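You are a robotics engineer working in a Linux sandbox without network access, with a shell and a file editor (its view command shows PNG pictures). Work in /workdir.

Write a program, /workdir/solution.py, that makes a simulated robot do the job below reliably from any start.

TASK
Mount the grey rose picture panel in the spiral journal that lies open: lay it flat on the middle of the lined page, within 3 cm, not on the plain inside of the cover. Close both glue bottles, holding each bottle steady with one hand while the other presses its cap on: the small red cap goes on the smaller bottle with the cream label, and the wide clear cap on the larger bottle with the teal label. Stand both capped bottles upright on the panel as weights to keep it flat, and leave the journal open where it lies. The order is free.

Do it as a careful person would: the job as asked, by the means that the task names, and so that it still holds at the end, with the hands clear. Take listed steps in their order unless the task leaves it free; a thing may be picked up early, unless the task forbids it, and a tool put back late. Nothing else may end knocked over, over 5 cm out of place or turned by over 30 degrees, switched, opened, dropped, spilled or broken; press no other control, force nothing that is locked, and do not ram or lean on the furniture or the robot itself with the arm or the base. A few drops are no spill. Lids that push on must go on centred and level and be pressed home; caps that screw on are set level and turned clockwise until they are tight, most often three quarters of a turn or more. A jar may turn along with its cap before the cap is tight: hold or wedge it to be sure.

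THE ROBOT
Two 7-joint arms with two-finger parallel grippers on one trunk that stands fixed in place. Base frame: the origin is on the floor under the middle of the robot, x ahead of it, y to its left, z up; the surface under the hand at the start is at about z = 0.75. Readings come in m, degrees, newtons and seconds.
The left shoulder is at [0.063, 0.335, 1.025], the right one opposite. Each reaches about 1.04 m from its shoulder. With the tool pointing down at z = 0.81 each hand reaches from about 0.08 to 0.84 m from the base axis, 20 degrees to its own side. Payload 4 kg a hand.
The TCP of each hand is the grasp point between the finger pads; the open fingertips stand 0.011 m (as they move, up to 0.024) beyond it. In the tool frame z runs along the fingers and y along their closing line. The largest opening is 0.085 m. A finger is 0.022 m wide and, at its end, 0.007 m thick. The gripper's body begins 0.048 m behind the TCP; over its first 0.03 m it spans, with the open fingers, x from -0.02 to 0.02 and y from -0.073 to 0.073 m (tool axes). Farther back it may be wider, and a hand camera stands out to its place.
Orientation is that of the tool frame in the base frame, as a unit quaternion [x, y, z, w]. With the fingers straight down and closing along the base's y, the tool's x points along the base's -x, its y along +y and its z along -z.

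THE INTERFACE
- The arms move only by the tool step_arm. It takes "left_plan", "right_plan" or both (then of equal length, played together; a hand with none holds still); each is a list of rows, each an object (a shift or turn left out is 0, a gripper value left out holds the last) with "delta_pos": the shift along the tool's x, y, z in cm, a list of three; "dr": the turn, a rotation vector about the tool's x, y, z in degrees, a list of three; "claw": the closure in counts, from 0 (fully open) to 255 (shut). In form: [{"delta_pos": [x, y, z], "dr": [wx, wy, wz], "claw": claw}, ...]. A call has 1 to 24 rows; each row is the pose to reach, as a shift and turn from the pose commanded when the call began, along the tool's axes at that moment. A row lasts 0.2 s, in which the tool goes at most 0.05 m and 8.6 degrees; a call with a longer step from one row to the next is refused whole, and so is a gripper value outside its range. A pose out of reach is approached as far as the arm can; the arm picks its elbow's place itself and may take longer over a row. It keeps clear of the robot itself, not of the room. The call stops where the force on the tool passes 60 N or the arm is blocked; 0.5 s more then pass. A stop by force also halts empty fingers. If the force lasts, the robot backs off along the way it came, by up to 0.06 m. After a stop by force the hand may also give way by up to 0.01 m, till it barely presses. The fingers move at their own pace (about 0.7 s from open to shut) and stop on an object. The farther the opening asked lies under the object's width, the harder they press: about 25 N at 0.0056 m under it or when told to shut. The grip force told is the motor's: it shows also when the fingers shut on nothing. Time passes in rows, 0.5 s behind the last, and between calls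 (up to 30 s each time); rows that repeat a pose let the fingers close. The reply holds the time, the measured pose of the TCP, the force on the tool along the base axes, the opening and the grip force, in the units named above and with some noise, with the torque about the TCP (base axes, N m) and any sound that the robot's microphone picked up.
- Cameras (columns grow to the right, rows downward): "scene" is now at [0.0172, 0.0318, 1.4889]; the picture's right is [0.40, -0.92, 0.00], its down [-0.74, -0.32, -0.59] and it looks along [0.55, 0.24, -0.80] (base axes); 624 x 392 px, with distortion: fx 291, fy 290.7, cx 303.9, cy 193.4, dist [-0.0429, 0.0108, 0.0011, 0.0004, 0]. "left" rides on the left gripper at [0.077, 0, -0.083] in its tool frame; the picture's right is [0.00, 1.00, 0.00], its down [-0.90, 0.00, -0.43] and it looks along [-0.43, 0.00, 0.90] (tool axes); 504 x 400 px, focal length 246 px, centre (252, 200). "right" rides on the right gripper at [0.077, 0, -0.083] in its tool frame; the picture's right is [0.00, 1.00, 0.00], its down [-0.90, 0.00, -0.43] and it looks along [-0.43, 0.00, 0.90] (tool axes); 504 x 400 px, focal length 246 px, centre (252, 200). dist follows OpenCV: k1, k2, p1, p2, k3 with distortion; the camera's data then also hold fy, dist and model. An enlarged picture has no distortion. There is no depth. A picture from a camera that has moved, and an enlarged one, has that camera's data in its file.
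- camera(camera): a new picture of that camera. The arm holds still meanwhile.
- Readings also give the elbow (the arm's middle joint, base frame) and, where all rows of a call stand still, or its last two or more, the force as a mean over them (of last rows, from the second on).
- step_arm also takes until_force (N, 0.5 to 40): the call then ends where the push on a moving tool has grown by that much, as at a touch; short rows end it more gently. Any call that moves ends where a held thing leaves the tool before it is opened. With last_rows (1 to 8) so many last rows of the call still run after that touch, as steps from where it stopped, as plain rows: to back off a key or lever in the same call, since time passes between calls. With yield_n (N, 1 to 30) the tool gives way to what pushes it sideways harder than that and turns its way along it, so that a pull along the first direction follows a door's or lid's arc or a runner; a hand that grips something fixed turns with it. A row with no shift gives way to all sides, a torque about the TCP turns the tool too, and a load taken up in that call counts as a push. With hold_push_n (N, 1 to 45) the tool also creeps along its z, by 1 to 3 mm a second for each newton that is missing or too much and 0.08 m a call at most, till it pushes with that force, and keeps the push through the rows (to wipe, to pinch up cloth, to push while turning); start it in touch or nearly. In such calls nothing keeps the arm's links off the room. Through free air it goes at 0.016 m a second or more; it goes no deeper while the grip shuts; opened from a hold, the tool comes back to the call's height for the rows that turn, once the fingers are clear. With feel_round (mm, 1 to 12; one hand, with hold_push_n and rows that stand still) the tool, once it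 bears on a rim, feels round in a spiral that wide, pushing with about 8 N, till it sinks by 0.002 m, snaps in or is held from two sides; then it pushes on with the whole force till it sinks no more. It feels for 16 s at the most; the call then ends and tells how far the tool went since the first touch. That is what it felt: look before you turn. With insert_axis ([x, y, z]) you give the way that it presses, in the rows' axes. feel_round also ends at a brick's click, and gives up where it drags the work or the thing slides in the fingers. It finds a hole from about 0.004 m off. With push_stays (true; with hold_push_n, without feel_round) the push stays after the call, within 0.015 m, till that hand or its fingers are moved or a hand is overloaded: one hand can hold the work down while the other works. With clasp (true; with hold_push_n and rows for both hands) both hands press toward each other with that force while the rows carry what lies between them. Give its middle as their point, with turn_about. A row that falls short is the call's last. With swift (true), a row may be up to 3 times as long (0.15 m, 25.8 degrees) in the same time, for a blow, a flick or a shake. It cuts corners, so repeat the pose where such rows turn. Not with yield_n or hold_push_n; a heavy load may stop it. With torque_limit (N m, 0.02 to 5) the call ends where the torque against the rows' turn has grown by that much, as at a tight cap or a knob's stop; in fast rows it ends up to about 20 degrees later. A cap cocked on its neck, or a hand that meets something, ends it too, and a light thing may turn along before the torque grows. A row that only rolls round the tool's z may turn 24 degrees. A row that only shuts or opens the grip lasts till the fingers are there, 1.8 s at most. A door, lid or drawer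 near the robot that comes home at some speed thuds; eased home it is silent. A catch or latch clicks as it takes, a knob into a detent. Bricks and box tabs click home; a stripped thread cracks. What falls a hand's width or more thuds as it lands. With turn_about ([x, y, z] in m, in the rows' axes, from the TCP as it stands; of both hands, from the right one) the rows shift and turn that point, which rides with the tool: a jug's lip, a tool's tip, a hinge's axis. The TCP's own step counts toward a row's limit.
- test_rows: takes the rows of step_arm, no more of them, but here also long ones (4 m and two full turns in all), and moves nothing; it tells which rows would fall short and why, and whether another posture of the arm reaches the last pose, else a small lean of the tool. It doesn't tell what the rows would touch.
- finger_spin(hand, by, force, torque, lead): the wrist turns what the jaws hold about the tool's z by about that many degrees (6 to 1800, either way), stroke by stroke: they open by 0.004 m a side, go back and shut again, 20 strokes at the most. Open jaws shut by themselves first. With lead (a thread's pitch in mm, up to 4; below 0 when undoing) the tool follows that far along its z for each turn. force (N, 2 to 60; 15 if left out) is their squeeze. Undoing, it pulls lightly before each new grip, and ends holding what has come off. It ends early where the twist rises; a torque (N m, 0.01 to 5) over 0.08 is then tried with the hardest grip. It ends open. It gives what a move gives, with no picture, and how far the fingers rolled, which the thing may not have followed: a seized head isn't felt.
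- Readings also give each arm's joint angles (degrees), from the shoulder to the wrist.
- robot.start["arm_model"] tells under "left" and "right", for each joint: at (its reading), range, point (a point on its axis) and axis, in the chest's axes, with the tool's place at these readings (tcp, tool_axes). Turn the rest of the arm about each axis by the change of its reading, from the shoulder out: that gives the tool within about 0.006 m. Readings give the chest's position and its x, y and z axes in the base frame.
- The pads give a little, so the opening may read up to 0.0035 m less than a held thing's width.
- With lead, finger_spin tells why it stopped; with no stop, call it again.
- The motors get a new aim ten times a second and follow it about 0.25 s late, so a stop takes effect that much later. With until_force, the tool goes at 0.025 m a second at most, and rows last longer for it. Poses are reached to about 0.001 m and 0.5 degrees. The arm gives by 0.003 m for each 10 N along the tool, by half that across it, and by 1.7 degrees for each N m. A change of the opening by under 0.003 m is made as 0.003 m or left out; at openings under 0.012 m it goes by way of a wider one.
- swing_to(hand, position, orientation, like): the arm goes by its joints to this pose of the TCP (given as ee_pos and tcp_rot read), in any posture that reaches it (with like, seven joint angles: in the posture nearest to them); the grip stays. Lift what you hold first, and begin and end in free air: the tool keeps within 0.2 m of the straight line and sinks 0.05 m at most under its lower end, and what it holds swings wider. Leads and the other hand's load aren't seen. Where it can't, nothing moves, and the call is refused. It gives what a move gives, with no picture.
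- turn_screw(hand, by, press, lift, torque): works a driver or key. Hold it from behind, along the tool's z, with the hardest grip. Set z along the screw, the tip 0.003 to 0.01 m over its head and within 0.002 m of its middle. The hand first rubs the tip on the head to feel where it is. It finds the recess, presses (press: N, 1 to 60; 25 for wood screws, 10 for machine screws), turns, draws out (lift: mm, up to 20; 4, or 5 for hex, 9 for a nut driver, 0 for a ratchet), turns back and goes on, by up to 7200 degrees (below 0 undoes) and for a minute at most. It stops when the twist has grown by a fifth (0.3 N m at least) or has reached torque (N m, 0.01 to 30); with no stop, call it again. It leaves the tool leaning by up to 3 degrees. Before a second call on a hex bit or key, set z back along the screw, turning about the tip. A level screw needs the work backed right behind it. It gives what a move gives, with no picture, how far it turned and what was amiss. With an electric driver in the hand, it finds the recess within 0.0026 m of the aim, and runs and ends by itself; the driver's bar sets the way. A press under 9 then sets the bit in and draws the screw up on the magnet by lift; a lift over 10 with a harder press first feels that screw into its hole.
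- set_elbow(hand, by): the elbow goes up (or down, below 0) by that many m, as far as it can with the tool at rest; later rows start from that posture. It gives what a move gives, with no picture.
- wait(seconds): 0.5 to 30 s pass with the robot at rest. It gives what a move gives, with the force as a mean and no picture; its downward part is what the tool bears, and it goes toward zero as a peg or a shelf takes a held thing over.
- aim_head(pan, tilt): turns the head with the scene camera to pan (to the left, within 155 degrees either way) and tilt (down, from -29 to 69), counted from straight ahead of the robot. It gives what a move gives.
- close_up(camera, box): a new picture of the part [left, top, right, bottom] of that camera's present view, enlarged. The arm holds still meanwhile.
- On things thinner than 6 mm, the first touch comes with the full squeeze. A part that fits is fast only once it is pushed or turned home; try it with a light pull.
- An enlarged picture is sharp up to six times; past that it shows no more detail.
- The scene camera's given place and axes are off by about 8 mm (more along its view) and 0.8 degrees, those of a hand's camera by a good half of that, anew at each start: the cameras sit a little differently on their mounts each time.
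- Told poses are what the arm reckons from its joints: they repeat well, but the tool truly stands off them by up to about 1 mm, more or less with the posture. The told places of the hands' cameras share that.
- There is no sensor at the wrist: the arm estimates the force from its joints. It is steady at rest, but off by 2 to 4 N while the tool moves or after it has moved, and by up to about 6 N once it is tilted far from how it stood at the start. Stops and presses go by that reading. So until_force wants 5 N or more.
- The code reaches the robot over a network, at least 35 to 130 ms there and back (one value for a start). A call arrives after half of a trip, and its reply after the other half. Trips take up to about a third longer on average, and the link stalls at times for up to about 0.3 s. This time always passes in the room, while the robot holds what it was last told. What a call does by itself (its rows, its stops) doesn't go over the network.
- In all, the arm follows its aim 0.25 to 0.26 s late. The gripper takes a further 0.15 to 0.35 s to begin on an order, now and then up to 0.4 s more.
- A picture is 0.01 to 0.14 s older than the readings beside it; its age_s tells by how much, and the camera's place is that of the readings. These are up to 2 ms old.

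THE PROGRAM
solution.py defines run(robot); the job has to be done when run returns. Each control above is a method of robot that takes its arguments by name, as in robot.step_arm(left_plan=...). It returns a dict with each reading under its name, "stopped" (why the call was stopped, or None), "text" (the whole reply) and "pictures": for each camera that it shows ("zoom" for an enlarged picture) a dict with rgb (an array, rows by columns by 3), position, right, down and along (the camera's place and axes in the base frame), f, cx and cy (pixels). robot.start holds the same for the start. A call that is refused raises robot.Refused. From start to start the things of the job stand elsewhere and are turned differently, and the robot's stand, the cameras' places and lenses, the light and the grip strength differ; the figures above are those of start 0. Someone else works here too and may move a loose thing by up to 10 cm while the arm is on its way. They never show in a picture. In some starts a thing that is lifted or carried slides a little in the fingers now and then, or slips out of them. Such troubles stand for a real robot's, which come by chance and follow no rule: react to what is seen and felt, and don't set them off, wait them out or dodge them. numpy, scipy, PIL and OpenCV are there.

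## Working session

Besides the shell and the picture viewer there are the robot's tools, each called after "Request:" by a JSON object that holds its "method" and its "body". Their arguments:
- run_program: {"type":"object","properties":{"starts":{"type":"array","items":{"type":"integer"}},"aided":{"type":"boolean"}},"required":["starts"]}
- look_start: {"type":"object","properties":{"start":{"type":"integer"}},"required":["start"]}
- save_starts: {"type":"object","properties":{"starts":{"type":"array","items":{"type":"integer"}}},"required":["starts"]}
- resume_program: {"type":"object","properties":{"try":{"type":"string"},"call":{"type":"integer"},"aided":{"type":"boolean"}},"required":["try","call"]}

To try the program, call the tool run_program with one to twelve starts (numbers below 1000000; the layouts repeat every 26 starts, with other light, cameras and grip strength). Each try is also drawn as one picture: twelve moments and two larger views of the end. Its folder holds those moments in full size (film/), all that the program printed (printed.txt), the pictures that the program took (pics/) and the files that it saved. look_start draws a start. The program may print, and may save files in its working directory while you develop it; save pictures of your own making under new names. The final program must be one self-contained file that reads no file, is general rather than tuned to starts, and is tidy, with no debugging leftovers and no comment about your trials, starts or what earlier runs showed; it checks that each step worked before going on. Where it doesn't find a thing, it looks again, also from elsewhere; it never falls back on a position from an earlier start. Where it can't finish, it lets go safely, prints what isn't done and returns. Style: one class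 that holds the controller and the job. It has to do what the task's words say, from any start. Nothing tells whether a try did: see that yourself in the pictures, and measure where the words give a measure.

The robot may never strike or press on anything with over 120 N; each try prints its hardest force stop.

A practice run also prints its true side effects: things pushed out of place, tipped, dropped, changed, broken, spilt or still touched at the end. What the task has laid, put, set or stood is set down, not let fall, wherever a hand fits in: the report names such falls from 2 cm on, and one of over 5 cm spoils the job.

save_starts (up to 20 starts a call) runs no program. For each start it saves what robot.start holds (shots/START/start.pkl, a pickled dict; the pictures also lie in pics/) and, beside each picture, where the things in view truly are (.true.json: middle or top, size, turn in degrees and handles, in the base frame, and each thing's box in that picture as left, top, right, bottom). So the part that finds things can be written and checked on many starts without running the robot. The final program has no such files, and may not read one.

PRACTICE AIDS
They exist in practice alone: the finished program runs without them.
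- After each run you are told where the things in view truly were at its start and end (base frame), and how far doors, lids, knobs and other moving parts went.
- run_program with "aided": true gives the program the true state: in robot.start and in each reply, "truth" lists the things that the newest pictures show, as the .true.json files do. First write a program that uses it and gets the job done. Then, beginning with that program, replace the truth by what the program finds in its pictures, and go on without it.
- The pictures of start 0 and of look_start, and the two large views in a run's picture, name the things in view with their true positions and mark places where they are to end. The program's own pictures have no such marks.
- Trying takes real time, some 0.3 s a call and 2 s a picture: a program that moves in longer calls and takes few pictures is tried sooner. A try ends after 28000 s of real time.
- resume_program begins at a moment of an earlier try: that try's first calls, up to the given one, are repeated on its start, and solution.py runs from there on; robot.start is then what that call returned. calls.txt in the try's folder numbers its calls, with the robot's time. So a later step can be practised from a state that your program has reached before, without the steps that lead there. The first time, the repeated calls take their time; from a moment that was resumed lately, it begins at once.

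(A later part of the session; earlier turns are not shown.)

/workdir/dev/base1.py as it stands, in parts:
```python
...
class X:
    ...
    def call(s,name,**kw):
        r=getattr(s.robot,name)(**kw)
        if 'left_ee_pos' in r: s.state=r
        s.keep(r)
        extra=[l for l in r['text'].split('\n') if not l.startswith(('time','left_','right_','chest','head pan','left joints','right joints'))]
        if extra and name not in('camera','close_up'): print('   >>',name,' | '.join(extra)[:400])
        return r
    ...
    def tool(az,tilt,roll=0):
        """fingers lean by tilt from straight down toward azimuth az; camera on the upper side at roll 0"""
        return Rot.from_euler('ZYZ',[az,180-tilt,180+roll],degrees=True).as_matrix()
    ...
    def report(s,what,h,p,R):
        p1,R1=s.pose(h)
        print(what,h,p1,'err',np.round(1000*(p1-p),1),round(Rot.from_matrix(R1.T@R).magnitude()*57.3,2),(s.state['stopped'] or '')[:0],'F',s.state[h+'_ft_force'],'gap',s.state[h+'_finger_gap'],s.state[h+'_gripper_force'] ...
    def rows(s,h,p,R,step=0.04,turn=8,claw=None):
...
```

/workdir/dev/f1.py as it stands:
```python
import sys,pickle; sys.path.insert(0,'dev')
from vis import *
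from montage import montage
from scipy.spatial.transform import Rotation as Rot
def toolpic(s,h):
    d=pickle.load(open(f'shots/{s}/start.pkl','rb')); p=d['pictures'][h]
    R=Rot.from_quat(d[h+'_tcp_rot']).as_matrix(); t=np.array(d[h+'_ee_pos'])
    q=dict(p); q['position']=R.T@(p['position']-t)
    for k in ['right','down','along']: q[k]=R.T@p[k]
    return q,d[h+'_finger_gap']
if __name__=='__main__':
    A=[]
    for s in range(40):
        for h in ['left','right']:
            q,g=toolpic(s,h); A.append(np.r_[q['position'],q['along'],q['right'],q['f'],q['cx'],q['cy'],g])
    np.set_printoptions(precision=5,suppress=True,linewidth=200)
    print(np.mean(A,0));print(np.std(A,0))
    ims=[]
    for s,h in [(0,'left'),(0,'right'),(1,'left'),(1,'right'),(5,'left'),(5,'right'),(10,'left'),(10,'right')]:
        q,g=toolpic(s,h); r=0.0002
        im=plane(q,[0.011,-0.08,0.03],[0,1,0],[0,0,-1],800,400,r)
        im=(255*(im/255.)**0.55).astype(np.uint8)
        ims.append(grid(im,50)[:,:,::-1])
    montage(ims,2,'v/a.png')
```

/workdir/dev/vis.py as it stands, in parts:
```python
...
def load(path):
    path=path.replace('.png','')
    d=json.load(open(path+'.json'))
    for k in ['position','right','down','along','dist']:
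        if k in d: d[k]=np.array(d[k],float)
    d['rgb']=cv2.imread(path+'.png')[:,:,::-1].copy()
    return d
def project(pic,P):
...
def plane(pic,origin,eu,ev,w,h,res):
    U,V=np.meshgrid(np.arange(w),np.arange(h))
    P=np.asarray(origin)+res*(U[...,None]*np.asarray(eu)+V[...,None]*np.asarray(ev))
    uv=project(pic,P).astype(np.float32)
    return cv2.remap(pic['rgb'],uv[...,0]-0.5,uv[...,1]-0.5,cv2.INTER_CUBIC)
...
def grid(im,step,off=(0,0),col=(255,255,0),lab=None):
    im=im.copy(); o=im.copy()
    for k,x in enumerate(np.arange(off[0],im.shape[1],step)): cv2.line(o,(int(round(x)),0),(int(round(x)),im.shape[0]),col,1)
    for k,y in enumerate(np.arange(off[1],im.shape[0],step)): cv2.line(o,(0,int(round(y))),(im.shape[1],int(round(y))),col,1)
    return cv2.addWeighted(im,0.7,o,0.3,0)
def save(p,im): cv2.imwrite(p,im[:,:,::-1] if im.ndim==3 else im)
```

View /workdir/start0/pics/000_scene.png

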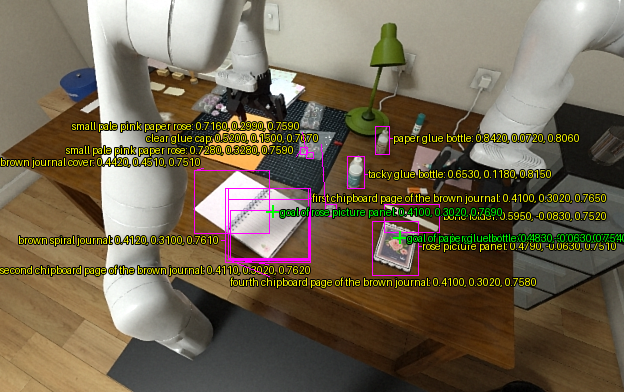

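View /workdir/v/a.png

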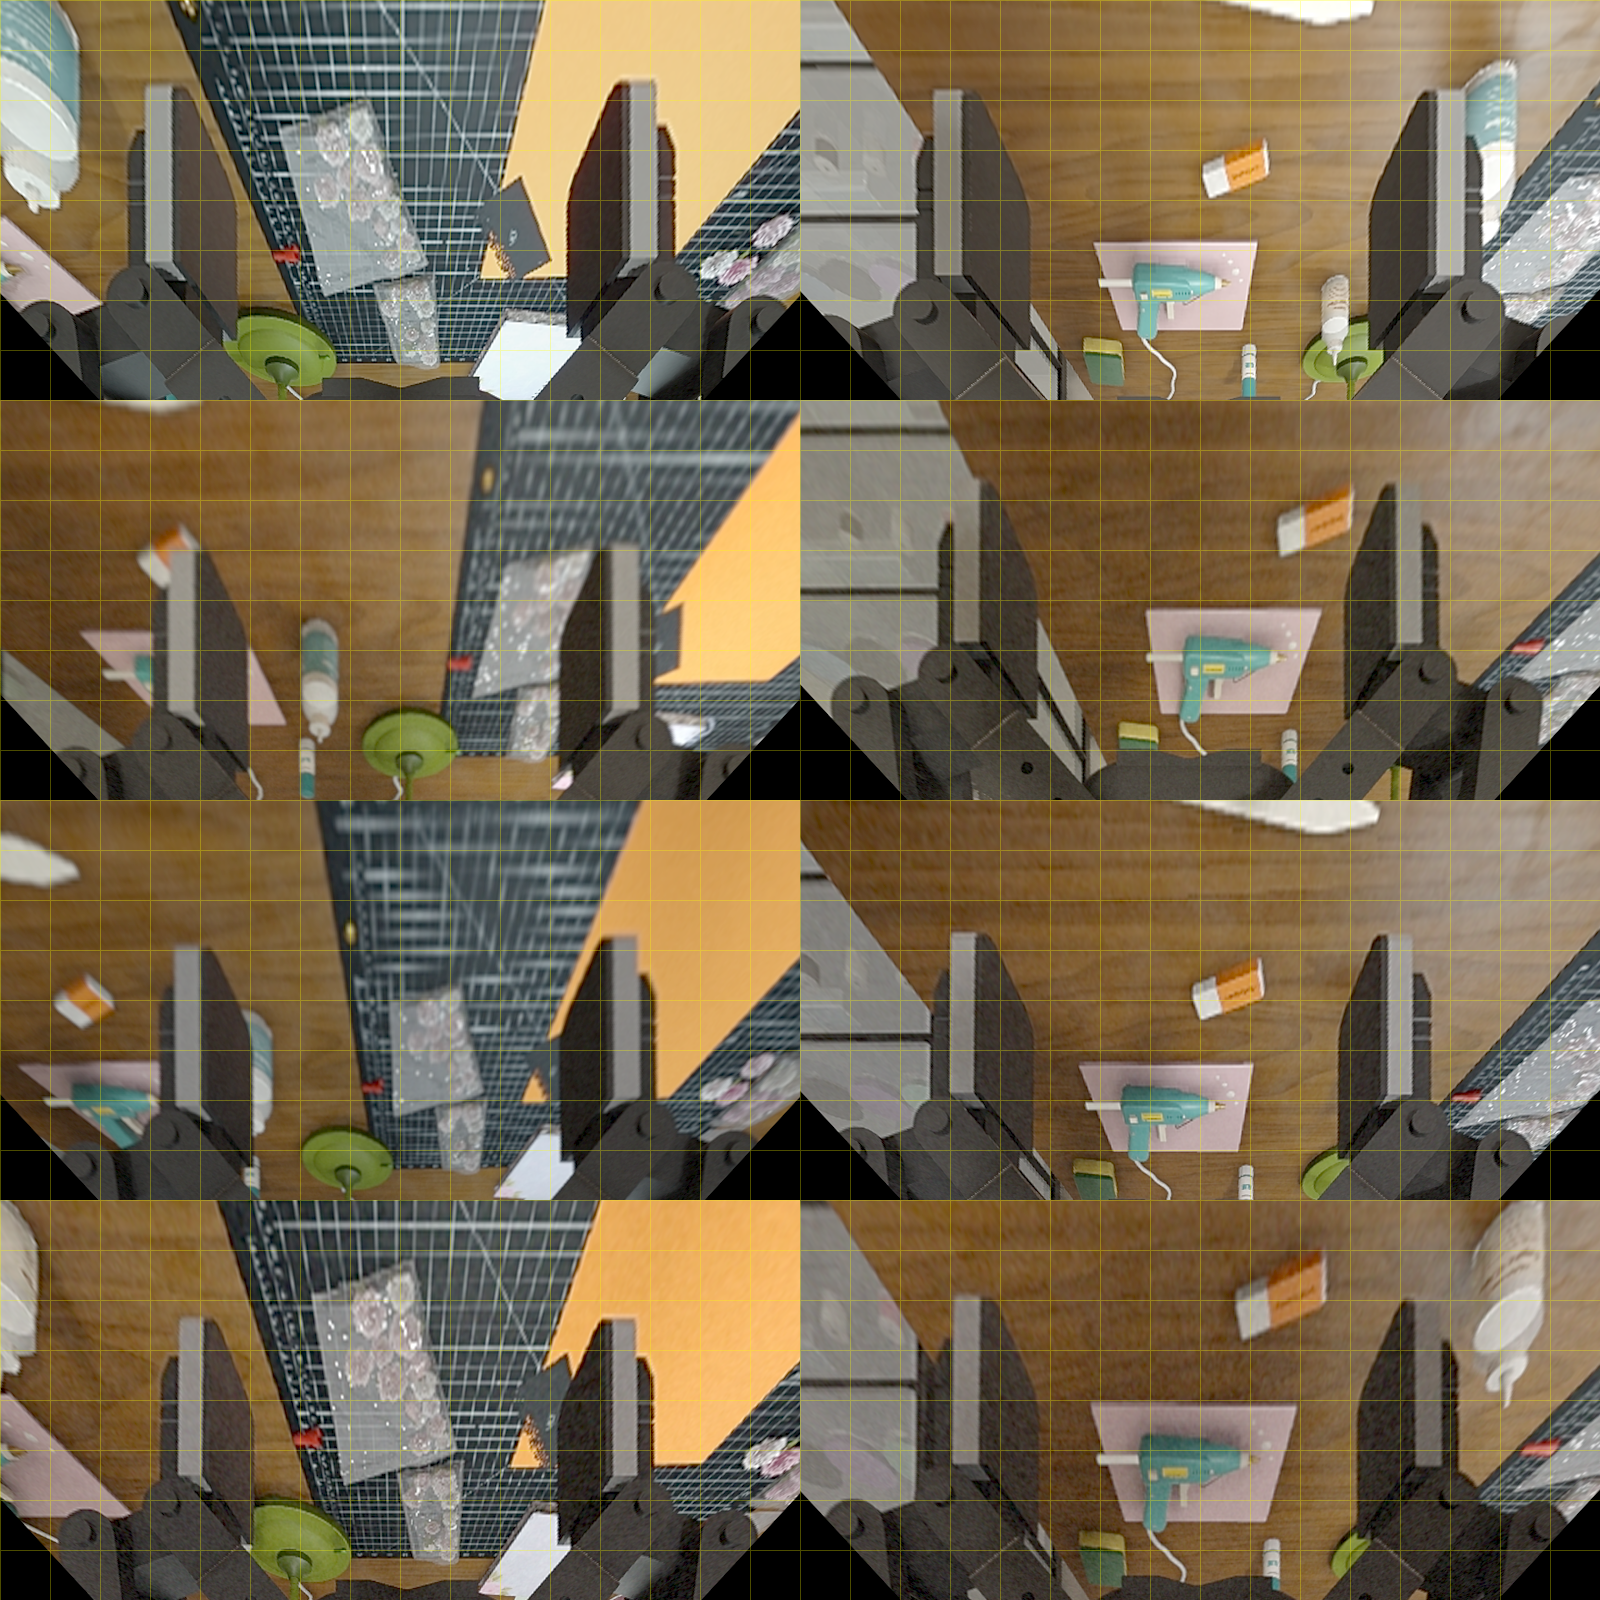

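```bash
cd /workdir && python3 - <<'E'
import json,pickle
for s in range(26):
    T={}
    for c in ['scene','left','right']:
        for t in json.load(open(f'shots/{s}/pics/000_{c}.true.json'))['things']:
            T.setdefault(t['name'],t)
    j=T['first chipboard page of the brown journal']['centre']; dx,dy=round(j[0]-0.41,2),round(j[1]-0.302,2)
    f=lambda n:('%.3f %6.3f'%(T[n]['centre'][0]-dx,T[n]['centre'][1]-dy)) if n in T else '-'
    print(s,'off',dx,dy,'| panel',f('rose picture panel'),'| paper',f('paper glue bottle'),'| tacky',f('tacky glue bottle'),'| cap',f('clear glue cap'))
E
ls runs/008_start0 runs/008_start0/pics | head -60
```

```text
0 off 0.0 0.0 | panel 0.479 -0.063 | paper 0.842  0.072 | tacky 0.653  0.118 | cap 0.520  0.150
1 off 0.0 -0.05 | panel 0.413 -0.306 | paper 0.471  0.044 | tacky 0.786  0.043 | cap 0.520  0.150
2 off 0.0 -0.05 | panel 0.351 -0.174 | paper 0.836  0.134 | tacky 0.550  0.000 | cap 0.520  0.150
3 off -0.05 0.0 | panel 0.332 -0.124 | paper 0.489  0.070 | tacky 0.532 -0.054 | cap 0.520  0.150
4 off 0.0 -0.05 | panel 0.498 -0.098 | paper 0.433  0.076 | tacky 0.604  0.160 | cap 0.520  0.150
5 off 0.05 0.0 | panel 0.366 -0.017 | paper 0.521 -0.055 | tacky 0.738  0.086 | cap 0.520  0.150
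6 off 0.0 0.0 | panel 0.449 -0.083 | paper 0.790 -0.012 | tacky 0.809  0.139 | cap 0.520  0.150
7 off 0.05 0.0 | panel 0.477 -0.078 | paper 0.856  0.086 | tacky 0.701  0.160 | cap 0.520  0.150
8 off 0.0 -0.05 | panel 0.365  0.054 | paper 0.545 -0.177 | tacky 0.654  0.005 | cap 0.520  0.150
9 off 0.0 -0.1 | panel 0.360 -0.146 | paper 0.435  0.098 | tacky 0.578  0.082 | cap 0.520  0.150
10 off -0.05 -0.1 | panel 0.493 -0.005 | paper 0.676  0.060 | tacky 0.847  0.130 | cap 0.520  0.150
11 off -0.05 -0.05 | panel 0.363 -0.301 | paper 0.437  0.026 | tacky 0.817  0.121 | cap 0.520  0.150
12 off -0.05 -0.05 | panel 0.363 -0.095 | paper 0.786  0.010 | tacky 0.840  0.148 | cap 0.520  0.150
13 off 0.05 -0.05 | panel 0.450 -0.272 | paper 0.648  0.123 | tacky 0.691  0.048 | cap 0.520  0.150
14 off 0.0 -0.05 | panel 0.425 -0.102 | paper 0.571  0.111 | tacky 0.749  0.159 | cap 0.520  0.150
15 off 0.0 -0.05 | panel 0.374  0.057 | paper 0.653  0.087 | tacky 0.855  0.012 | cap 0.520  0.150
16 off 0.0 -0.05 | panel 0.471 -0.010 | paper 0.651 -0.156 | tacky 0.713  0.122 | cap 0.520  0.150
17 off 0.0 -0.05 | panel 0.418 -0.158 | paper 0.430  0.083 | tacky 0.745  0.063 | cap 0.520  0.150
18 off 0.0 -0.1 | panel 0.343 -0.264 | paper 0.680  0.062 | tacky 0.715  0.128 | cap 0.520  0.150
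19 off 0.0 -0.05 | panel 0.338 -0.030 | paper 0.546 -0.074 | tacky 0.533  0.012 | cap 0.520  0.150
20 off 0.0 -0.05 | panel 0.477 -0.084 | paper 0.731  0.126 | tacky 0.791  0.028 | cap 0.520  0.150
21 off -0.05 0.0 | panel 0.364 -0.029 | paper 0.791  0.104 | tacky 0.581  0.056 | cap 0.520  0.150
22 off -0.05 -0.05 | panel 0.411 -0.262 | paper 0.633  0.125 | tacky 0.806  0.057 | cap 0.520  0.150
23 off 0.0 -0.05 | panel 0.380 -0.133 | paper 0.724  0.007 | tacky 0.713  0.119 | cap 0.520  0.150
24 off 0.0 0.0 | panel 0.364 -0.196 | paper 0.591  0.111 | tacky 0.810  0.091 | cap 0.520  0.150
25 off -0.05 -0.05 | panel 0.344 -0.107 | paper 0.694  0.001 | tacky 0.767 -0.007 | cap 0.520  0.150
runs/008_start0:
calls.txt
film
film.png
pics
printed.txt
solution.py

runs/008_start0/pics:
101_zoom.json
101_zoom.png
103_scene.json
103_scene.png
106_right.json
106_right.png
109_right.json
109_right.png
115_right.json
115_right.png
119_zoom.json
119_zoom.png
122_zoom.json
122_zoom.png
124_zoom.json
124_zoom.png
126_left.json
126_left.png
127_zoom.json
127_zoom.png
130_left.json
130_left.png
131_zoom.json
131_zoom.png
132_right.json
132_right.png
133_zoom.json
133_zoom.png
135_zoom.json
135_zoom.png
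137_zoom.json
137_zoom.png
139_zoom.json
139_zoom.png
141_zoom.json
141_zoom.png
144_zoom.json
144_zoom.png
146_zoom.json
146_zoom.png
149_zoom.json
149_zoom.png
153_zoom.json
153_zoom.png
```

```bash
cd /workdir && cat dev/montage.py && python3 dev/montage.py v/a.png 4 0.8 runs/008_start0/pics/{106_right,109_right,115_right,119_zoom,122_zoom,126_left,127_zoom,130_left,131_zoom,132_right,133_zoom,135_zoom,137_zoom,141_zoom,146_zoom,149_zoom}.png && sed -n '/^def job/,$p' runs/008_start0/solution.py; cat runs/008_start0/calls.txt | tail -60 | cut -c1-150
```

```text
import sys,cv2,numpy as np
def montage(files,cols,out,scale=1.0,labels=None):
    ims=[cv2.imread(f) if isinstance(f,str) else f for f in files]
    ims=[cv2.resize(i,None,fx=scale,fy=scale,interpolation=cv2.INTER_CUBIC if scale>1 else cv2.INTER_AREA) for i in ims]
    h=max(i.shape[0] for i in ims); w=max(i.shape[1] for i in ims)
    rows=(len(ims)+cols-1)//cols
    M=np.zeros((rows*h,cols*w,3),np.uint8)
    for k,i in enumerate(ims):
        if i.ndim==2: i=cv2.cvtColor(i,cv2.COLOR_GRAY2BGR)
        y,x=(k//cols)*h,(k%cols)*w
        M[y:y+i.shape[0],x:x+i.shape[1]]=i
        l=labels[k] if labels else (files[k].split('/')[-1] if isinstance(files[k],str) else '')
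        if l:
            cv2.putText(M,str(l),(x+3,y+13),cv2.FONT_HERSHEY_SIMPLEX,0.45,(0,0,0),3)
            cv2.putText(M,str(l),(x+3,y+13),cv2.FONT_HERSHEY_SIMPLEX,0.45,(0,255,255),1)
    cv2.imwrite(out,M)
if __name__=='__main__':
    montage(sys.argv[4:],int(sys.argv[2]),sys.argv[1],float(sys.argv[3]))
def job(x):
    B='tacky glue bottle'; C='clear glue cap'; h='right'; g='left'
    x.head(0,55)
    b=np.array([0.653,0.118,0.75+0.06]); R=x.tool(55,70,0)
    x.move(h,[0.45,0.0,0.93],x.tool(70,60,45),claw=0,turn=8.5)
    x.move(h,b-0.12*R[:,2],R,turn=8.5)
    x.pic(h)
    x.move(h,b-0.003*R[:,2],R,step=0.02)
    x.pic(h)
    x.grip(h,150); x.tr(B)
    x.shift(h,[0,0,0.02],step=0.01)
    S=np.array([0.52,0.0]); R2=x.tool(70,70,0)
    x.move(h,np.r_[S,b[2]+0.02]-0.003*R2[:,2],R2,step=0.025)
    x.shift(h,[0,0,-0.025],step=0.005,until_force=6)
    x.pic(h);x.tr(B)
    Rg=x.tool(0,0,-70)
    print(Rg[:,0])
    x.move(g,[0.52,0.15,0.88],Rg,claw=150)
    x.move(g,[0.52,0.15,0.82],Rg)
    x.zoom(g,[0.52,0.15,0.767],0.07)
    x.move(g,[0.52,0.15,0.7915],Rg,step=0.01)
    x.grip(g,255)
    x.zoom(g,[0.52,0.15,0.767],0.07);x.tr(C)
    x.shift(g,[0,0,0.14],step=0.03)
    x.zoom(g,x.pose(g)[0]-[0,0,0.024],0.07);x.tr(C)
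    c=np.array(x.truth[B]['centre'])
    x.move(g,[c[0]-0.01,c[1]+0.04,0.93],Rg,step=0.03)
    x.pic(g);x.zoom(g,[c[0],c[1],0.87],0.07)
    x.move(g,[c[0],c[1],0.93],Rg,step=0.02)
    x.pic(g);x.zoom(g,[c[0],c[1],0.88],0.07);x.pic(h);x.tr(C);x.tr(B)
    x.zoom('scene',[c[0],c[1],0.88],0.3)
    x.move(g,[c[0],c[1],0.912],Rg,step=0.01)
    x.zoom(h,[c[0],c[1],0.87],0.06);x.tr(C);x.tr(B)
    x.shift(g,[0,0,-0.025],step=0.003,until_force=5)
    x.zoom(h,[c[0],c[1],0.87],0.06);x.tr(C);x.tr(B)
    for F in (8,14,20,28):
        x.still(g,6,hold_push_n=F)
        x.zoom(h,[c[0],c[1],0.87],0.06);x.tr(C);x.tr(B)
    x.shift(g,[0,0,0.009],step=0.002,until_force=35)
    x.call('wait',seconds=0.5);x.report('w',g,*x.pose(g))
    x.zoom(h,[c[0],c[1],0.87],0.06);x.tr(C);x.tr(B)
    x.grip(g,150)
    x.shift(g,[0,0,0.05])
    x.zoom(h,[c[0],c[1],0.87],0.06);x.tr(C);x.tr(B)
68 92.6 s camera
69 96.8 s step_arm
70 97.9 s step_arm
71 98.0 s close_up
72 98.0 s camera
73 99.2 s step_arm
74 99.2 s camera
75 101.4 s step_arm
76 101.5 s close_up
77 101.5 s camera
78 103.7 s step_arm
79 103.7 s camera
80 104.9 s step_arm
81 104.9 s close_up
82 106.3 s aim_head
83 106.3 s camera
84 108.7 s step_arm
85 111.0 s step_arm
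86 111.0 s camera
87 112.8 s step_arm
88 112.8 s camera
89 114.8 s step_arm
90 116.7 s step_arm
91 118.8 s step_arm
92 120.8 s step_arm
93 120.9 s camera
94 124.3 s step_arm
95 126.0 s step_arm
96 126.1 s close_up
97 127.2 s step_arm
98 128.6 s step_arm
99 128.6 s close_up
100 130.2 s step_arm
101 130.2 s close_up
102 132.3 s step_arm
103 132.4 s camera
104 132.4 s close_up
105 133.6 s step_arm
106 133.6 s camera
107 133.7 s close_up
108 133.7 s camera
109 133.8 s close_up
110 134.8 s step_arm
111 134.8 s close_up
112 137.0 s step_arm
113 137.0 s close_up
114 138.8 s step_arm
115 138.8 s close_up
116 140.6 s step_arm
117 140.6 s close_up
118 142.4 s step_arm
119 142.4 s close_up
120 144.2 s step_arm
121 144.2 s close_up
122 145.8 s step_arm
123 146.8 s wait
124 146.9 s close_up
125 148.9 s step_arm
126 150.6 s step_arm
127 150.7 s close_up
```

View /workdir/v/a.png

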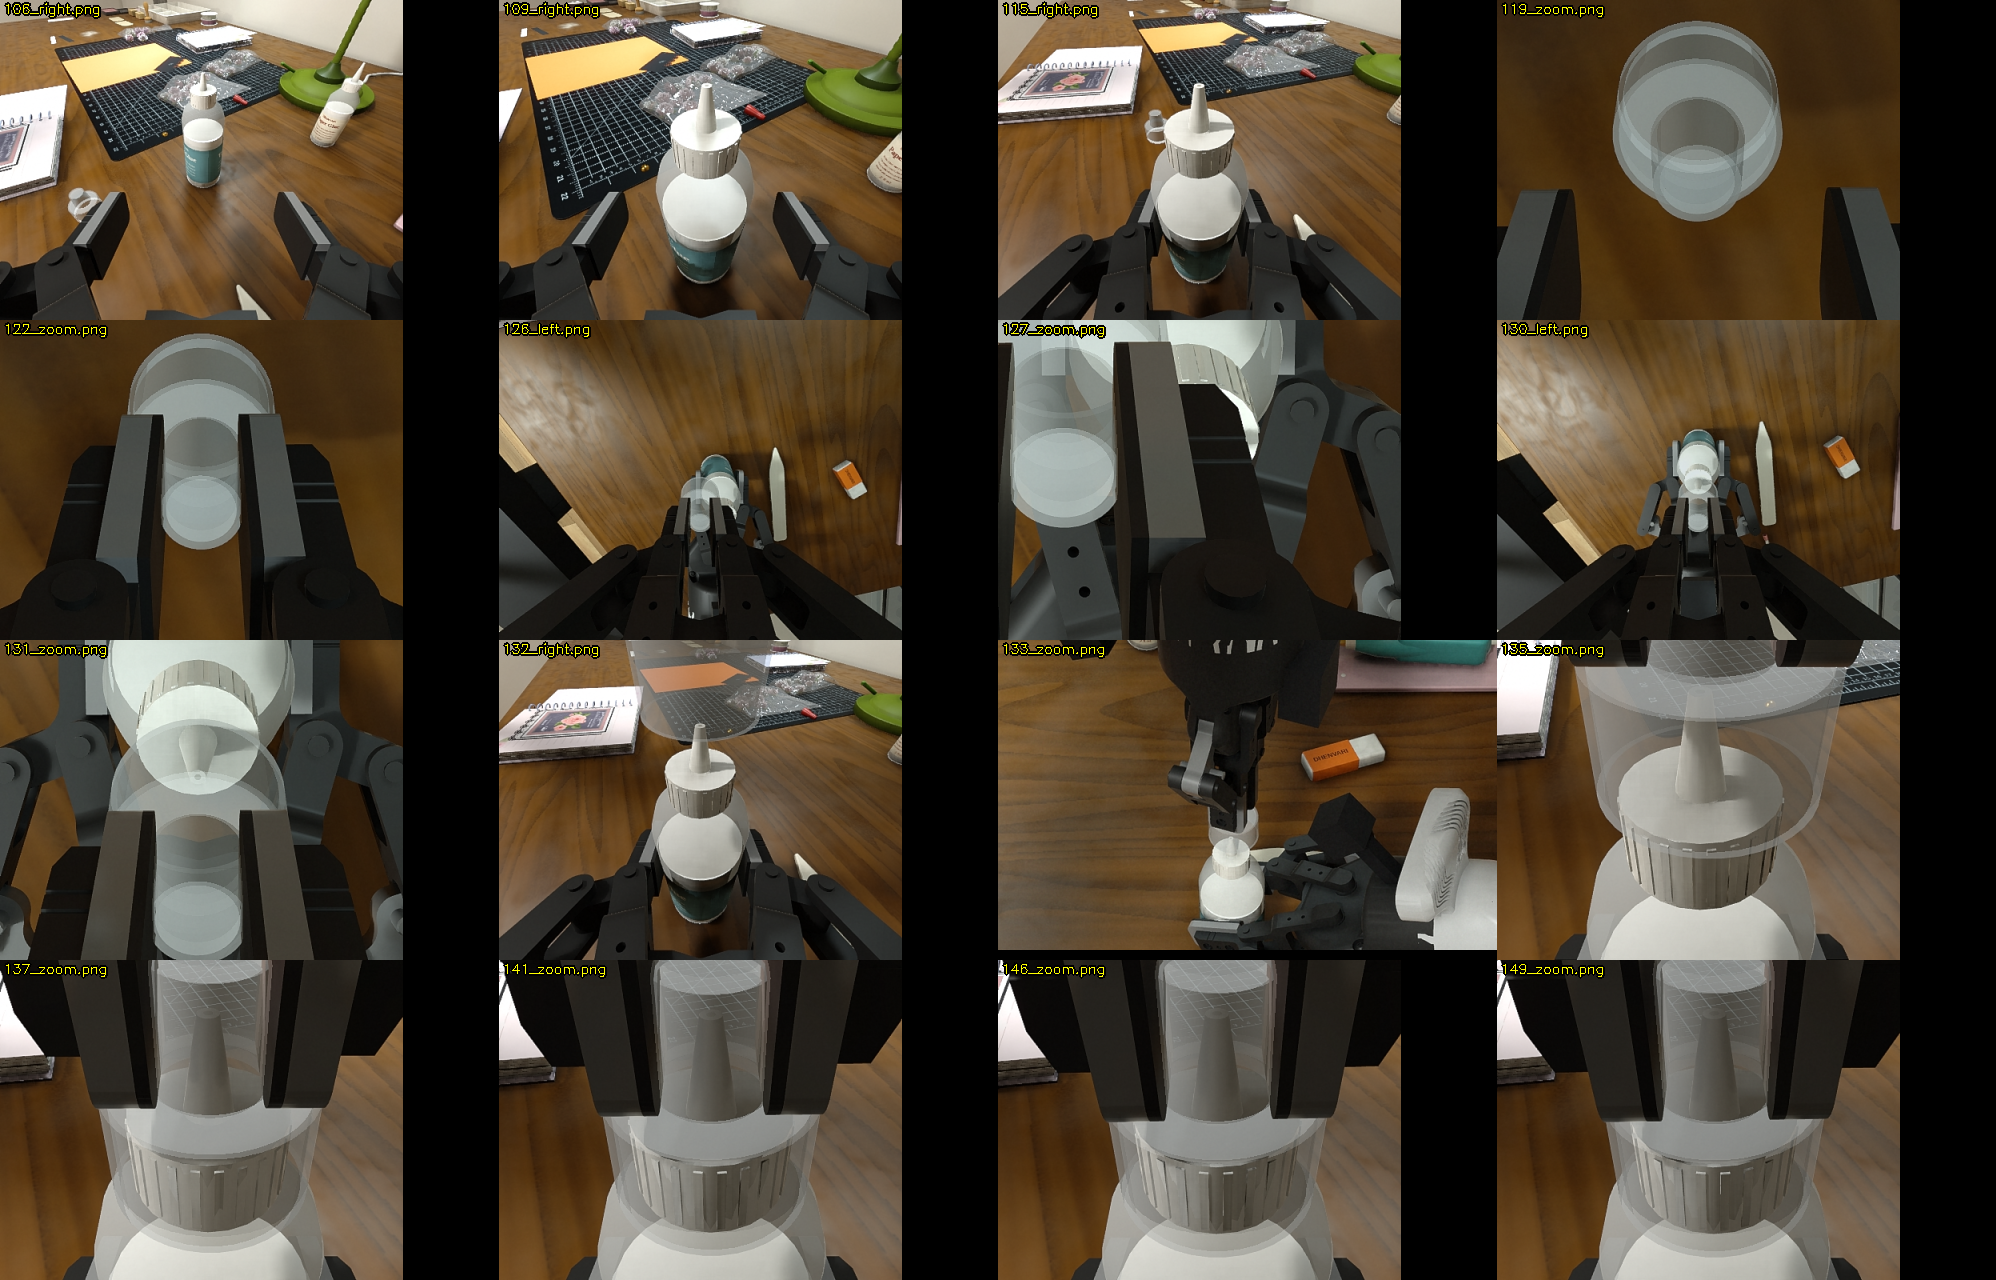

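```bash
cd /workdir && cat > dev/cal1.py <<'E'
import sys,pickle; sys.path.insert(0,'dev')
from vis import *
from f1 import toolpic
from montage import montage
from scipy.spatial.transform import Rotation as Rot
from scipy.optimize import least_squares
np.set_printoptions(precision=2,suppress=True,linewidth=200)
def moved(q,x):
    Q=Rot.from_rotvec(x[3:]).as_matrix(); p=dict(q); p['position']=q['position']+x[:3]
    for k in ['right','down','along']: p[k]=Q@q[k]
    return p
def sample(img,uv):
    s=uv.shape[:-1]; m=(uv.reshape(-1,s[-1],2)-0.5).astype(np.float32)
    return cv2.remap(img,m,None,cv2.INTER_LINEAR,borderMode=cv2.BORDER_REPLICATE).reshape(s+img.shape[2:])
def model(c):
    yi,yo,z0,z1=c; P=[];N=[];K=[]
    for s in (-1,1):
        for z in np.linspace(z0+0.002,z1-0.002,16): P.append([0.011,s*yi,z]);N.append([0,-s,0]);K.append(0)
        for z in np.linspace(z0+0.002,z1-0.011,12): P.append([0.011,s*yo,z]);N.append([0,s,0]);K.append(1)
        for y in np.linspace(yi+0.0012,yo-0.0012,6): P.append([0.011,s*y,z0]);N.append([0,0,-1]);K.append(2)
        for y in np.linspace(yi+0.0012,yo-0.0012,6): P.append([0.011,s*y,z1]);N.append([0,0,1]);K.append(3)
    return np.array(P),np.array(N,float),np.array(K)
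def calibrate(q,c):
    P,N,K=model(c)
    g=np.log(cv2.GaussianBlur(q['rgb'].astype(np.float32).mean(2),(0,0),0.7)+12)
    rgb=np.log(cv2.GaussianBlur(q['rgb'].astype(np.float32),(0,0),0.7)+12)
    # coarse
    A=np.arange(-0.012,0.0121,0.001)
    S=np.stack(np.meshgrid(A,A,A,indexing='ij'),-1).reshape(-1,1,3)
    sel=np.where(K<3)[0][::2]
    d=sample(g,project(q,P[sel]-0.0012*N[sel]-S))-sample(g,project(q,P[sel]+0.0012*N[sel]-S))
    d=np.clip(d,-0.3,0.5)
    sc=sum(d[:,K[sel]==k].mean(1) for k in range(3))
    x=np.r_[S[np.argmax(sc),0],0,0,0]
    sig=np.r_[[0.003]*3,[0.007]*3]
    for reach in (0.002,0.0012,0.0012):
        p=moved(q,x); t=np.linspace(-reach,reach,25)
        uv=project(p,P[:,None]+t[:,None]*N[:,None])
        lin=np.exp(sample(rgb,uv))
        G=-np.gradient(lin,axis=1); grad=np.where((K==3)[:,None],np.linalg.norm(G,axis=2),np.maximum(G.mean(2),0))
        w=np.maximum(grad-0.5*grad.max(1,keepdims=True),0)+1e-9
        at=(w[...,None]*uv).sum(1)/w.sum(1,keepdims=True)
        T=np.cross(N,[1,0,0]); tu=project(p,P+0.001*T)-project(p,P); n=tu[:,::-1]*[1,-1]; n/=np.linalg.norm(n,axis=1,keepdims=True)
        n*=np.sign(((uv[:,-1]-uv[:,0])*n).sum(1))[:,None]
        res=lambda x:((project(moved(q,x),P)-at)*n).sum(1)
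        x=least_squares(lambda x:np.r_[res(x)/0.5,x/sig],x,x_scale=sig,loss='soft_l1').x
    r=res(x)
    return x,[np.median(r[K==k]) for k in range(4)],np.median(np.abs(r))
if __name__=='__main__':
    c=[0.0439,0.0490,-0.0262,0.011]
    X=[];Rr=[];ims=[]
    for s in range(40):
        for h in ['left','right']:
            q,g=toolpic(s,h); x,r,m=calibrate(q,c); X.append(np.r_[x[:3]*1000,np.degrees(x[3:])]);Rr.append(r)
            if s<12: print(s,h,X[-1],np.array(r),round(m,2))
            ims.append(plane(moved(q,x),[0.011,-0.08,0.03],[0,1,0],[0,0,-1],800,400,0.0002).astype(float))
    print('mean',np.mean(X,0),'std',np.std(X,0),'res',np.mean(Rr,0))
    im=np.mean(ims,0); im=(255*(im/255.)**0.5).astype(np.uint8)
    save('v/a.png',cv2.resize(grid(im,50),None,fx=2,fy=2))
E
python3 dev/cal1.py
```

```text
0 left [-4.79  0.02 -1.97 -0.07  1.6   0.16] [0.26 0.07 0.79 0.71] 0.53
0 right [-7.02  0.34  1.89  0.1   1.71 -0.01] [ 0.3  -0.04  0.28  1.12] 0.55
1 left [ 2.04 -2.14  3.36 -0.39  0.8  -0.61] [-0.16 -0.25  0.23  0.51] 0.27
1 right [  2.86   2.07 -11.26  -0.09   0.26  -0.26] [-0.1  -0.08  0.03 -0.01] 0.1
2 left [-0.81 -3.45 -5.75  0.07  0.79  0.88] [0.18 0.09 0.61 0.49] 0.27
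2 right [-2.93 -0.1  -4.89  0.34  1.36  0.08] [-0.04 -0.19  0.24  0.68] 0.27
3 left [-5.55 -3.15  9.62  0.72  0.52  0.84] [ 0.06 -0.15  0.43  0.81] 0.25
3 right [-6.65 -1.76  5.05  0.65  1.32 -0.06] [ 0.08 -0.22  0.29  0.81] 0.43
4 left [-3.82  0.24 -3.06 -0.2   1.67  0.16] [ 0.17 -0.09  0.96  0.73] 0.56
4 right [-5.29  0.36  2.86  0.39  0.28  0.15] [0.05 0.02 0.11 0.89] 0.14
5 left [ 3.52 -2.91  1.4  -0.81  0.21 -0.29] [-0.16 -0.13  0.07  0.37] 0.3
5 right [ 3.07  5.12 -1.32  0.44  0.66  0.27] [0.09 0.07 0.32 0.51] 0.18
6 left [ 3.24  1.32 -9.75 -0.09  2.7  -0.22] [ 0.15 -0.05  0.96  0.52] 0.48
6 right [-3.33  0.81  3.2  -0.01  0.67 -0.17] [-0.23 -0.27  0.    0.06] 0.23
7 left [  2.36  -3.89 -11.22  -0.07   2.15   0.37] [ 0.27 -0.04  0.34  0.63] 0.47
7 right [ 2.57  4.94 -2.16 -0.18 -0.56  0.04] [-0.25 -0.25 -0.17 -0.35] 0.28
8 left [ 3.41  2.65 -4.23  0.43  0.93  0.12] [ 0.01 -0.05  0.43  0.64] 0.21
8 right [ 5.35 -1.3  -4.38 -0.16 -0.24  0.29] [ 0.06  0.13 -0.13 -0.42] 0.2
9 left [0.68 3.8  0.34 0.01 2.62 0.11] [ 0.06 -0.26  0.82  0.76] 0.51
9 right [-1.22 -0.93  0.64  0.25  1.07  1.07] [-0.18 -0.3   0.32  0.63] 0.29
10 left [ 1.33 -1.32 -6.98  0.06  2.42  0.1 ] [ 0.26 -0.04  1.25  0.61] 0.49
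10 right [-1.51  0.75 -4.84  0.14  1.4  -0.05] [ 0.01 -0.06  0.14  0.71] 0.19
11 left [-3.86  0.22  9.07  1.37  0.65  0.15] [0.24 0.14 0.79 1.04] 0.35
11 right [-4.37 -5.56 -2.19 -0.05  0.68 -0.48] [ 0.03 -0.02  0.19  1.04] 0.16
mean [-1.96  0.23  0.28  0.09  1.1   0.1 ] std [4.   3.03 5.21 0.37 0.93 0.39] res [ 0.04 -0.12  0.38  0.62]
```

View /workdir/v/a.png

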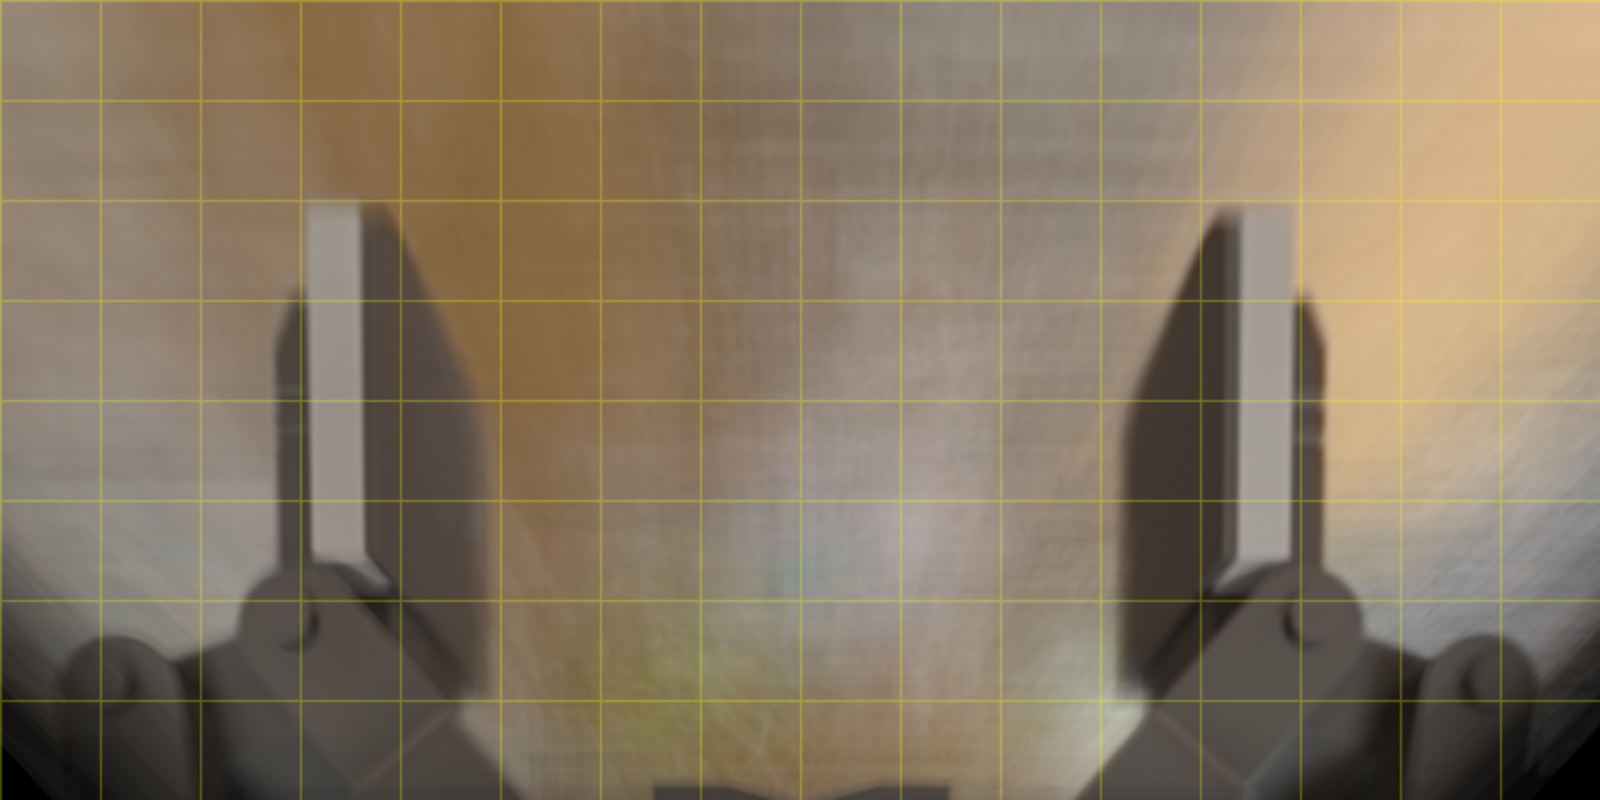

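```bash
cd /workdir && cat > dev/cal2.py <<'E'
import sys; sys.path.insert(0,'dev')
import cal1
from cal1 import *
Q=[toolpic(s,h)[0] for s in range(40) for h in ['left','right']]
for c in ([0.0439,0.0490,-0.0255,0.0102],[0.0439,0.0490,-0.0250,0.0102],[0.0439,0.0490,-0.0252,0.0105]):
    X=[];Rr=[]
    for q in Q:
        x,r,m=calibrate(q,c); X.append(np.r_[x[:3]*1000,np.degrees(x[3:])]);Rr.append(r)
    print(c,'mean',np.mean(X,0),'std',np.std(X,0),'res',np.mean(Rr,0),np.std(Rr,0))
X=np.array(X)
print(np.corrcoef(X.T))
E
python3 dev/cal2.py
```

```text
[0.0439, 0.049, -0.0255, 0.0102] mean [-1.92  0.1   0.95  0.07  1.08  0.04] std [3.69 2.75 5.28 0.35 0.54 0.39] res [ 0.02 -0.11  0.34  0.38] [0.16 0.19 0.24 0.2 ]
[0.0439, 0.049, -0.025, 0.0102] mean [-1.58  0.19  1.57  0.03  0.81 -0.04] std [3.7  2.69 5.2  0.34 0.48 0.37] res [-0.01 -0.13  0.22  0.26] [0.16 0.27 0.15 0.16]
[0.0439, 0.049, -0.0252, 0.0105] mean [-1.9   0.06  1.27  0.06  1.06  0.02] std [3.72 2.82 5.25 0.31 0.54 0.37] res [ 0.02 -0.12  0.34  0.38] [0.16 0.24 0.24 0.2 ]
[[ 1.   -0.12 -0.48  0.15 -0.13  0.29]
 [-0.12  1.   -0.01 -0.28  0.3  -0.24]
 [-0.48 -0.01  1.    0.1  -0.31 -0.06]
 [ 0.15 -0.28  0.1   1.    0.05  0.23]
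 [-0.13  0.3  -0.31  0.05  1.   -0.04]
 [ 0.29 -0.24 -0.06  0.23 -0.04  1.  ]]
```

```bash
cd /workdir && cat > dev/cal3.py <<'E'
import sys; sys.path.insert(0,'dev')
from cal1 import *
Q=[toolpic(s,h)[0] for s in range(40) for h in ['left','right']]
def model(c):
    C=np.array(c)  # corners (y,z): inner low, inner tip, outer tip, outer low
    P=[];N=[];K=[]
    for s in (-1,1):
        for k,(a,b,lo,hi,n,d) in enumerate([(0,1,0.06,0.94,16,(-1,0)),(3,2,0.06,0.7,12,(1,0)),(0,3,0.2,0.8,6,(0,-1)),(1,2,0.2,0.8,6,(0,1))]):
            for t in np.linspace(lo,hi,n):
                y,z=C[a]+t*(C[b]-C[a]); P.append([0.011,s*y,z]);N.append([0,s*d[0],d[1]]);K.append(k)
    return np.array(P),np.array(N,float),np.array(K)
import cal1
cal1.model=model
if __name__=='__main__':
  c=np.array([[0.0439,-0.0255],[0.0439,0.0102],[0.049,0.0102],[0.049,-0.0255]])
  for it in range(7):
    X=[];Rr=[];B=[]
    for q in Q:
        x,r,m=calibrate(q,c); X.append(x);Rr.append(r)
    X=np.array(X); xm=X.mean(0); r=np.mean(Rr,0)
    print(np.round(c.ravel(),5).tolist(),'mean',np.r_[xm[:3]*1000,np.degrees(xm[3:])],'std',np.r_[X.std(0)[:3]*1000,np.degrees(X.std(0)[3:])],'res',r)
    xm[[1,3,5]]=0
    q=Q[0]; uv=project(moved(q,xm),np.c_[[0.011]*4,c])
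    for k in range(4):
        d=ray(q,*uv[k]); c[k]=(q['position']+d*(0.011-q['position'][0])/d[0])[1:]
    c[[0,1],0]+=r[0]*0.0004; c[[2,3],0]-=r[1]*0.0004; c[[0,3],1]+=r[2]*0.0005; c[[1,2],1]-=r[3]*0.0009
  print(np.corrcoef(X.T))
E
python3 dev/cal3.py
```

```text
[0.0439, -0.0255, 0.0439, 0.0102, 0.049, 0.0102, 0.049, -0.0255] mean [-1.95  0.29  0.84  0.05  1.12  0.  ] std [3.68 2.57 5.21 0.38 0.48 0.44] res [ 0.03 -0.13  0.38  0.4 ]
[0.04447, -0.02666, 0.044, 0.00796, 0.04916, 0.00796, 0.04968, -0.02666] mean [ 0.12  0.07  0.53  0.04 -0.24 -0.03] std [3.77 2.74 5.4  0.27 0.46 0.29] res [ 0.04 -0.06  0.17  0.21]
[0.04456, -0.02671, 0.04419, 0.00791, 0.04938, 0.00791, 0.04979, -0.02671] mean [ 0.33  0.07  0.3   0.04 -0.26 -0.04] std [3.79 2.75 5.41 0.27 0.47 0.3 ] res [ 0.02 -0.05  0.08  0.14]
[0.04451, -0.02673, 0.04425, 0.0079, 0.04945, 0.0079, 0.04975, -0.02673] mean [ 0.21  0.07  0.17  0.04 -0.16 -0.04] std [3.79 2.76 5.41 0.27 0.47 0.29] res [ 0.01 -0.04  0.03  0.11]
[0.04448, -0.02674, 0.04428, 0.00789, 0.0495, 0.0079, 0.04972, -0.02674] mean [ 0.15  0.06  0.12  0.03 -0.12 -0.04] std [3.78 2.76 5.41 0.27 0.46 0.29] res [ 0.01 -0.03  0.    0.09]
[0.04446, -0.02675, 0.0443, 0.00789, 0.04953, 0.00789, 0.0497, -0.02675] mean [ 0.09  0.06  0.07  0.04 -0.07 -0.04] std [3.8  2.76 5.4  0.27 0.48 0.29] res [ 0.01 -0.02 -0.02  0.07]
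[0.04444, -0.02676, 0.04431, 0.00789, 0.04955, 0.00789, 0.04969, -0.02676] mean [ 0.06  0.06  0.03  0.03 -0.05 -0.04] std [3.79 2.76 5.39 0.27 0.48 0.29] res [ 0.01 -0.02 -0.03  0.06]
[[ 1.   -0.   -0.57  0.12 -0.06  0.26]
 [-0.    1.    0.06 -0.18 -0.02 -0.17]
 [-0.57  0.06  1.    0.07 -0.25 -0.06]
 [ 0.12 -0.18  0.07  1.   -0.07 -0.1 ]
 [-0.06 -0.02 -0.25 -0.07  1.   -0.08]
 [ 0.26 -0.17 -0.06 -0.1  -0.08  1.  ]]
```

```bash
cd /workdir && cat dev/base1.py > solution.py && cat >> solution.py <<'E'
def both(x,T):
    R={h:x.rows(h,*T[h]) for h in T}; n=max(len(r) for r in R.values())
    plan={}
    for h in T:
        last=R[h][-1]
        plan[h+'_plan']=[{'delta_pos':[v*k/n for v in last['delta_pos']],'dr':[v*k/n for v in last['dr']]} for k in range(1,n+1)]
    x.call('step_arm',**plan)
    for h in T: x.report('both',h,*T[h])
def job(x):
    D={'start':{k:v for k,v in x.robot.start.items()},'views':[]}
    for px,tilt in ((0.38,0),(0.59,12)):
        both(x,{'left':(np.array([px,0.22,1.10]),x.tool(0,tilt,180)),'right':(np.array([px,-0.22,1.10]),x.tool(0,tilt,180))})
        for h in ('left','right'):
            r=x.call('camera',camera=h); D['views'].append((h,dict(r)))
    D['truth']=x.truth
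    pickle.dump(D,open('survey.pkl','wb'))
    r=x.robot.test_rows(left_plan=[{'dr':[0,0,90]},{'dr':[0,0,170]}]); print(r)
    r=x.robot.test_rows(left_plan=[{'dr':[0,0,-90]},{'dr':[0,0,-170]}]); print(r)
    r=x.robot.test_rows(right_plan=[{'delta_pos':[-10,0,0]},{'delta_pos':[-50,0,0]}]); print(r)
E
```

```text
(no output)
```

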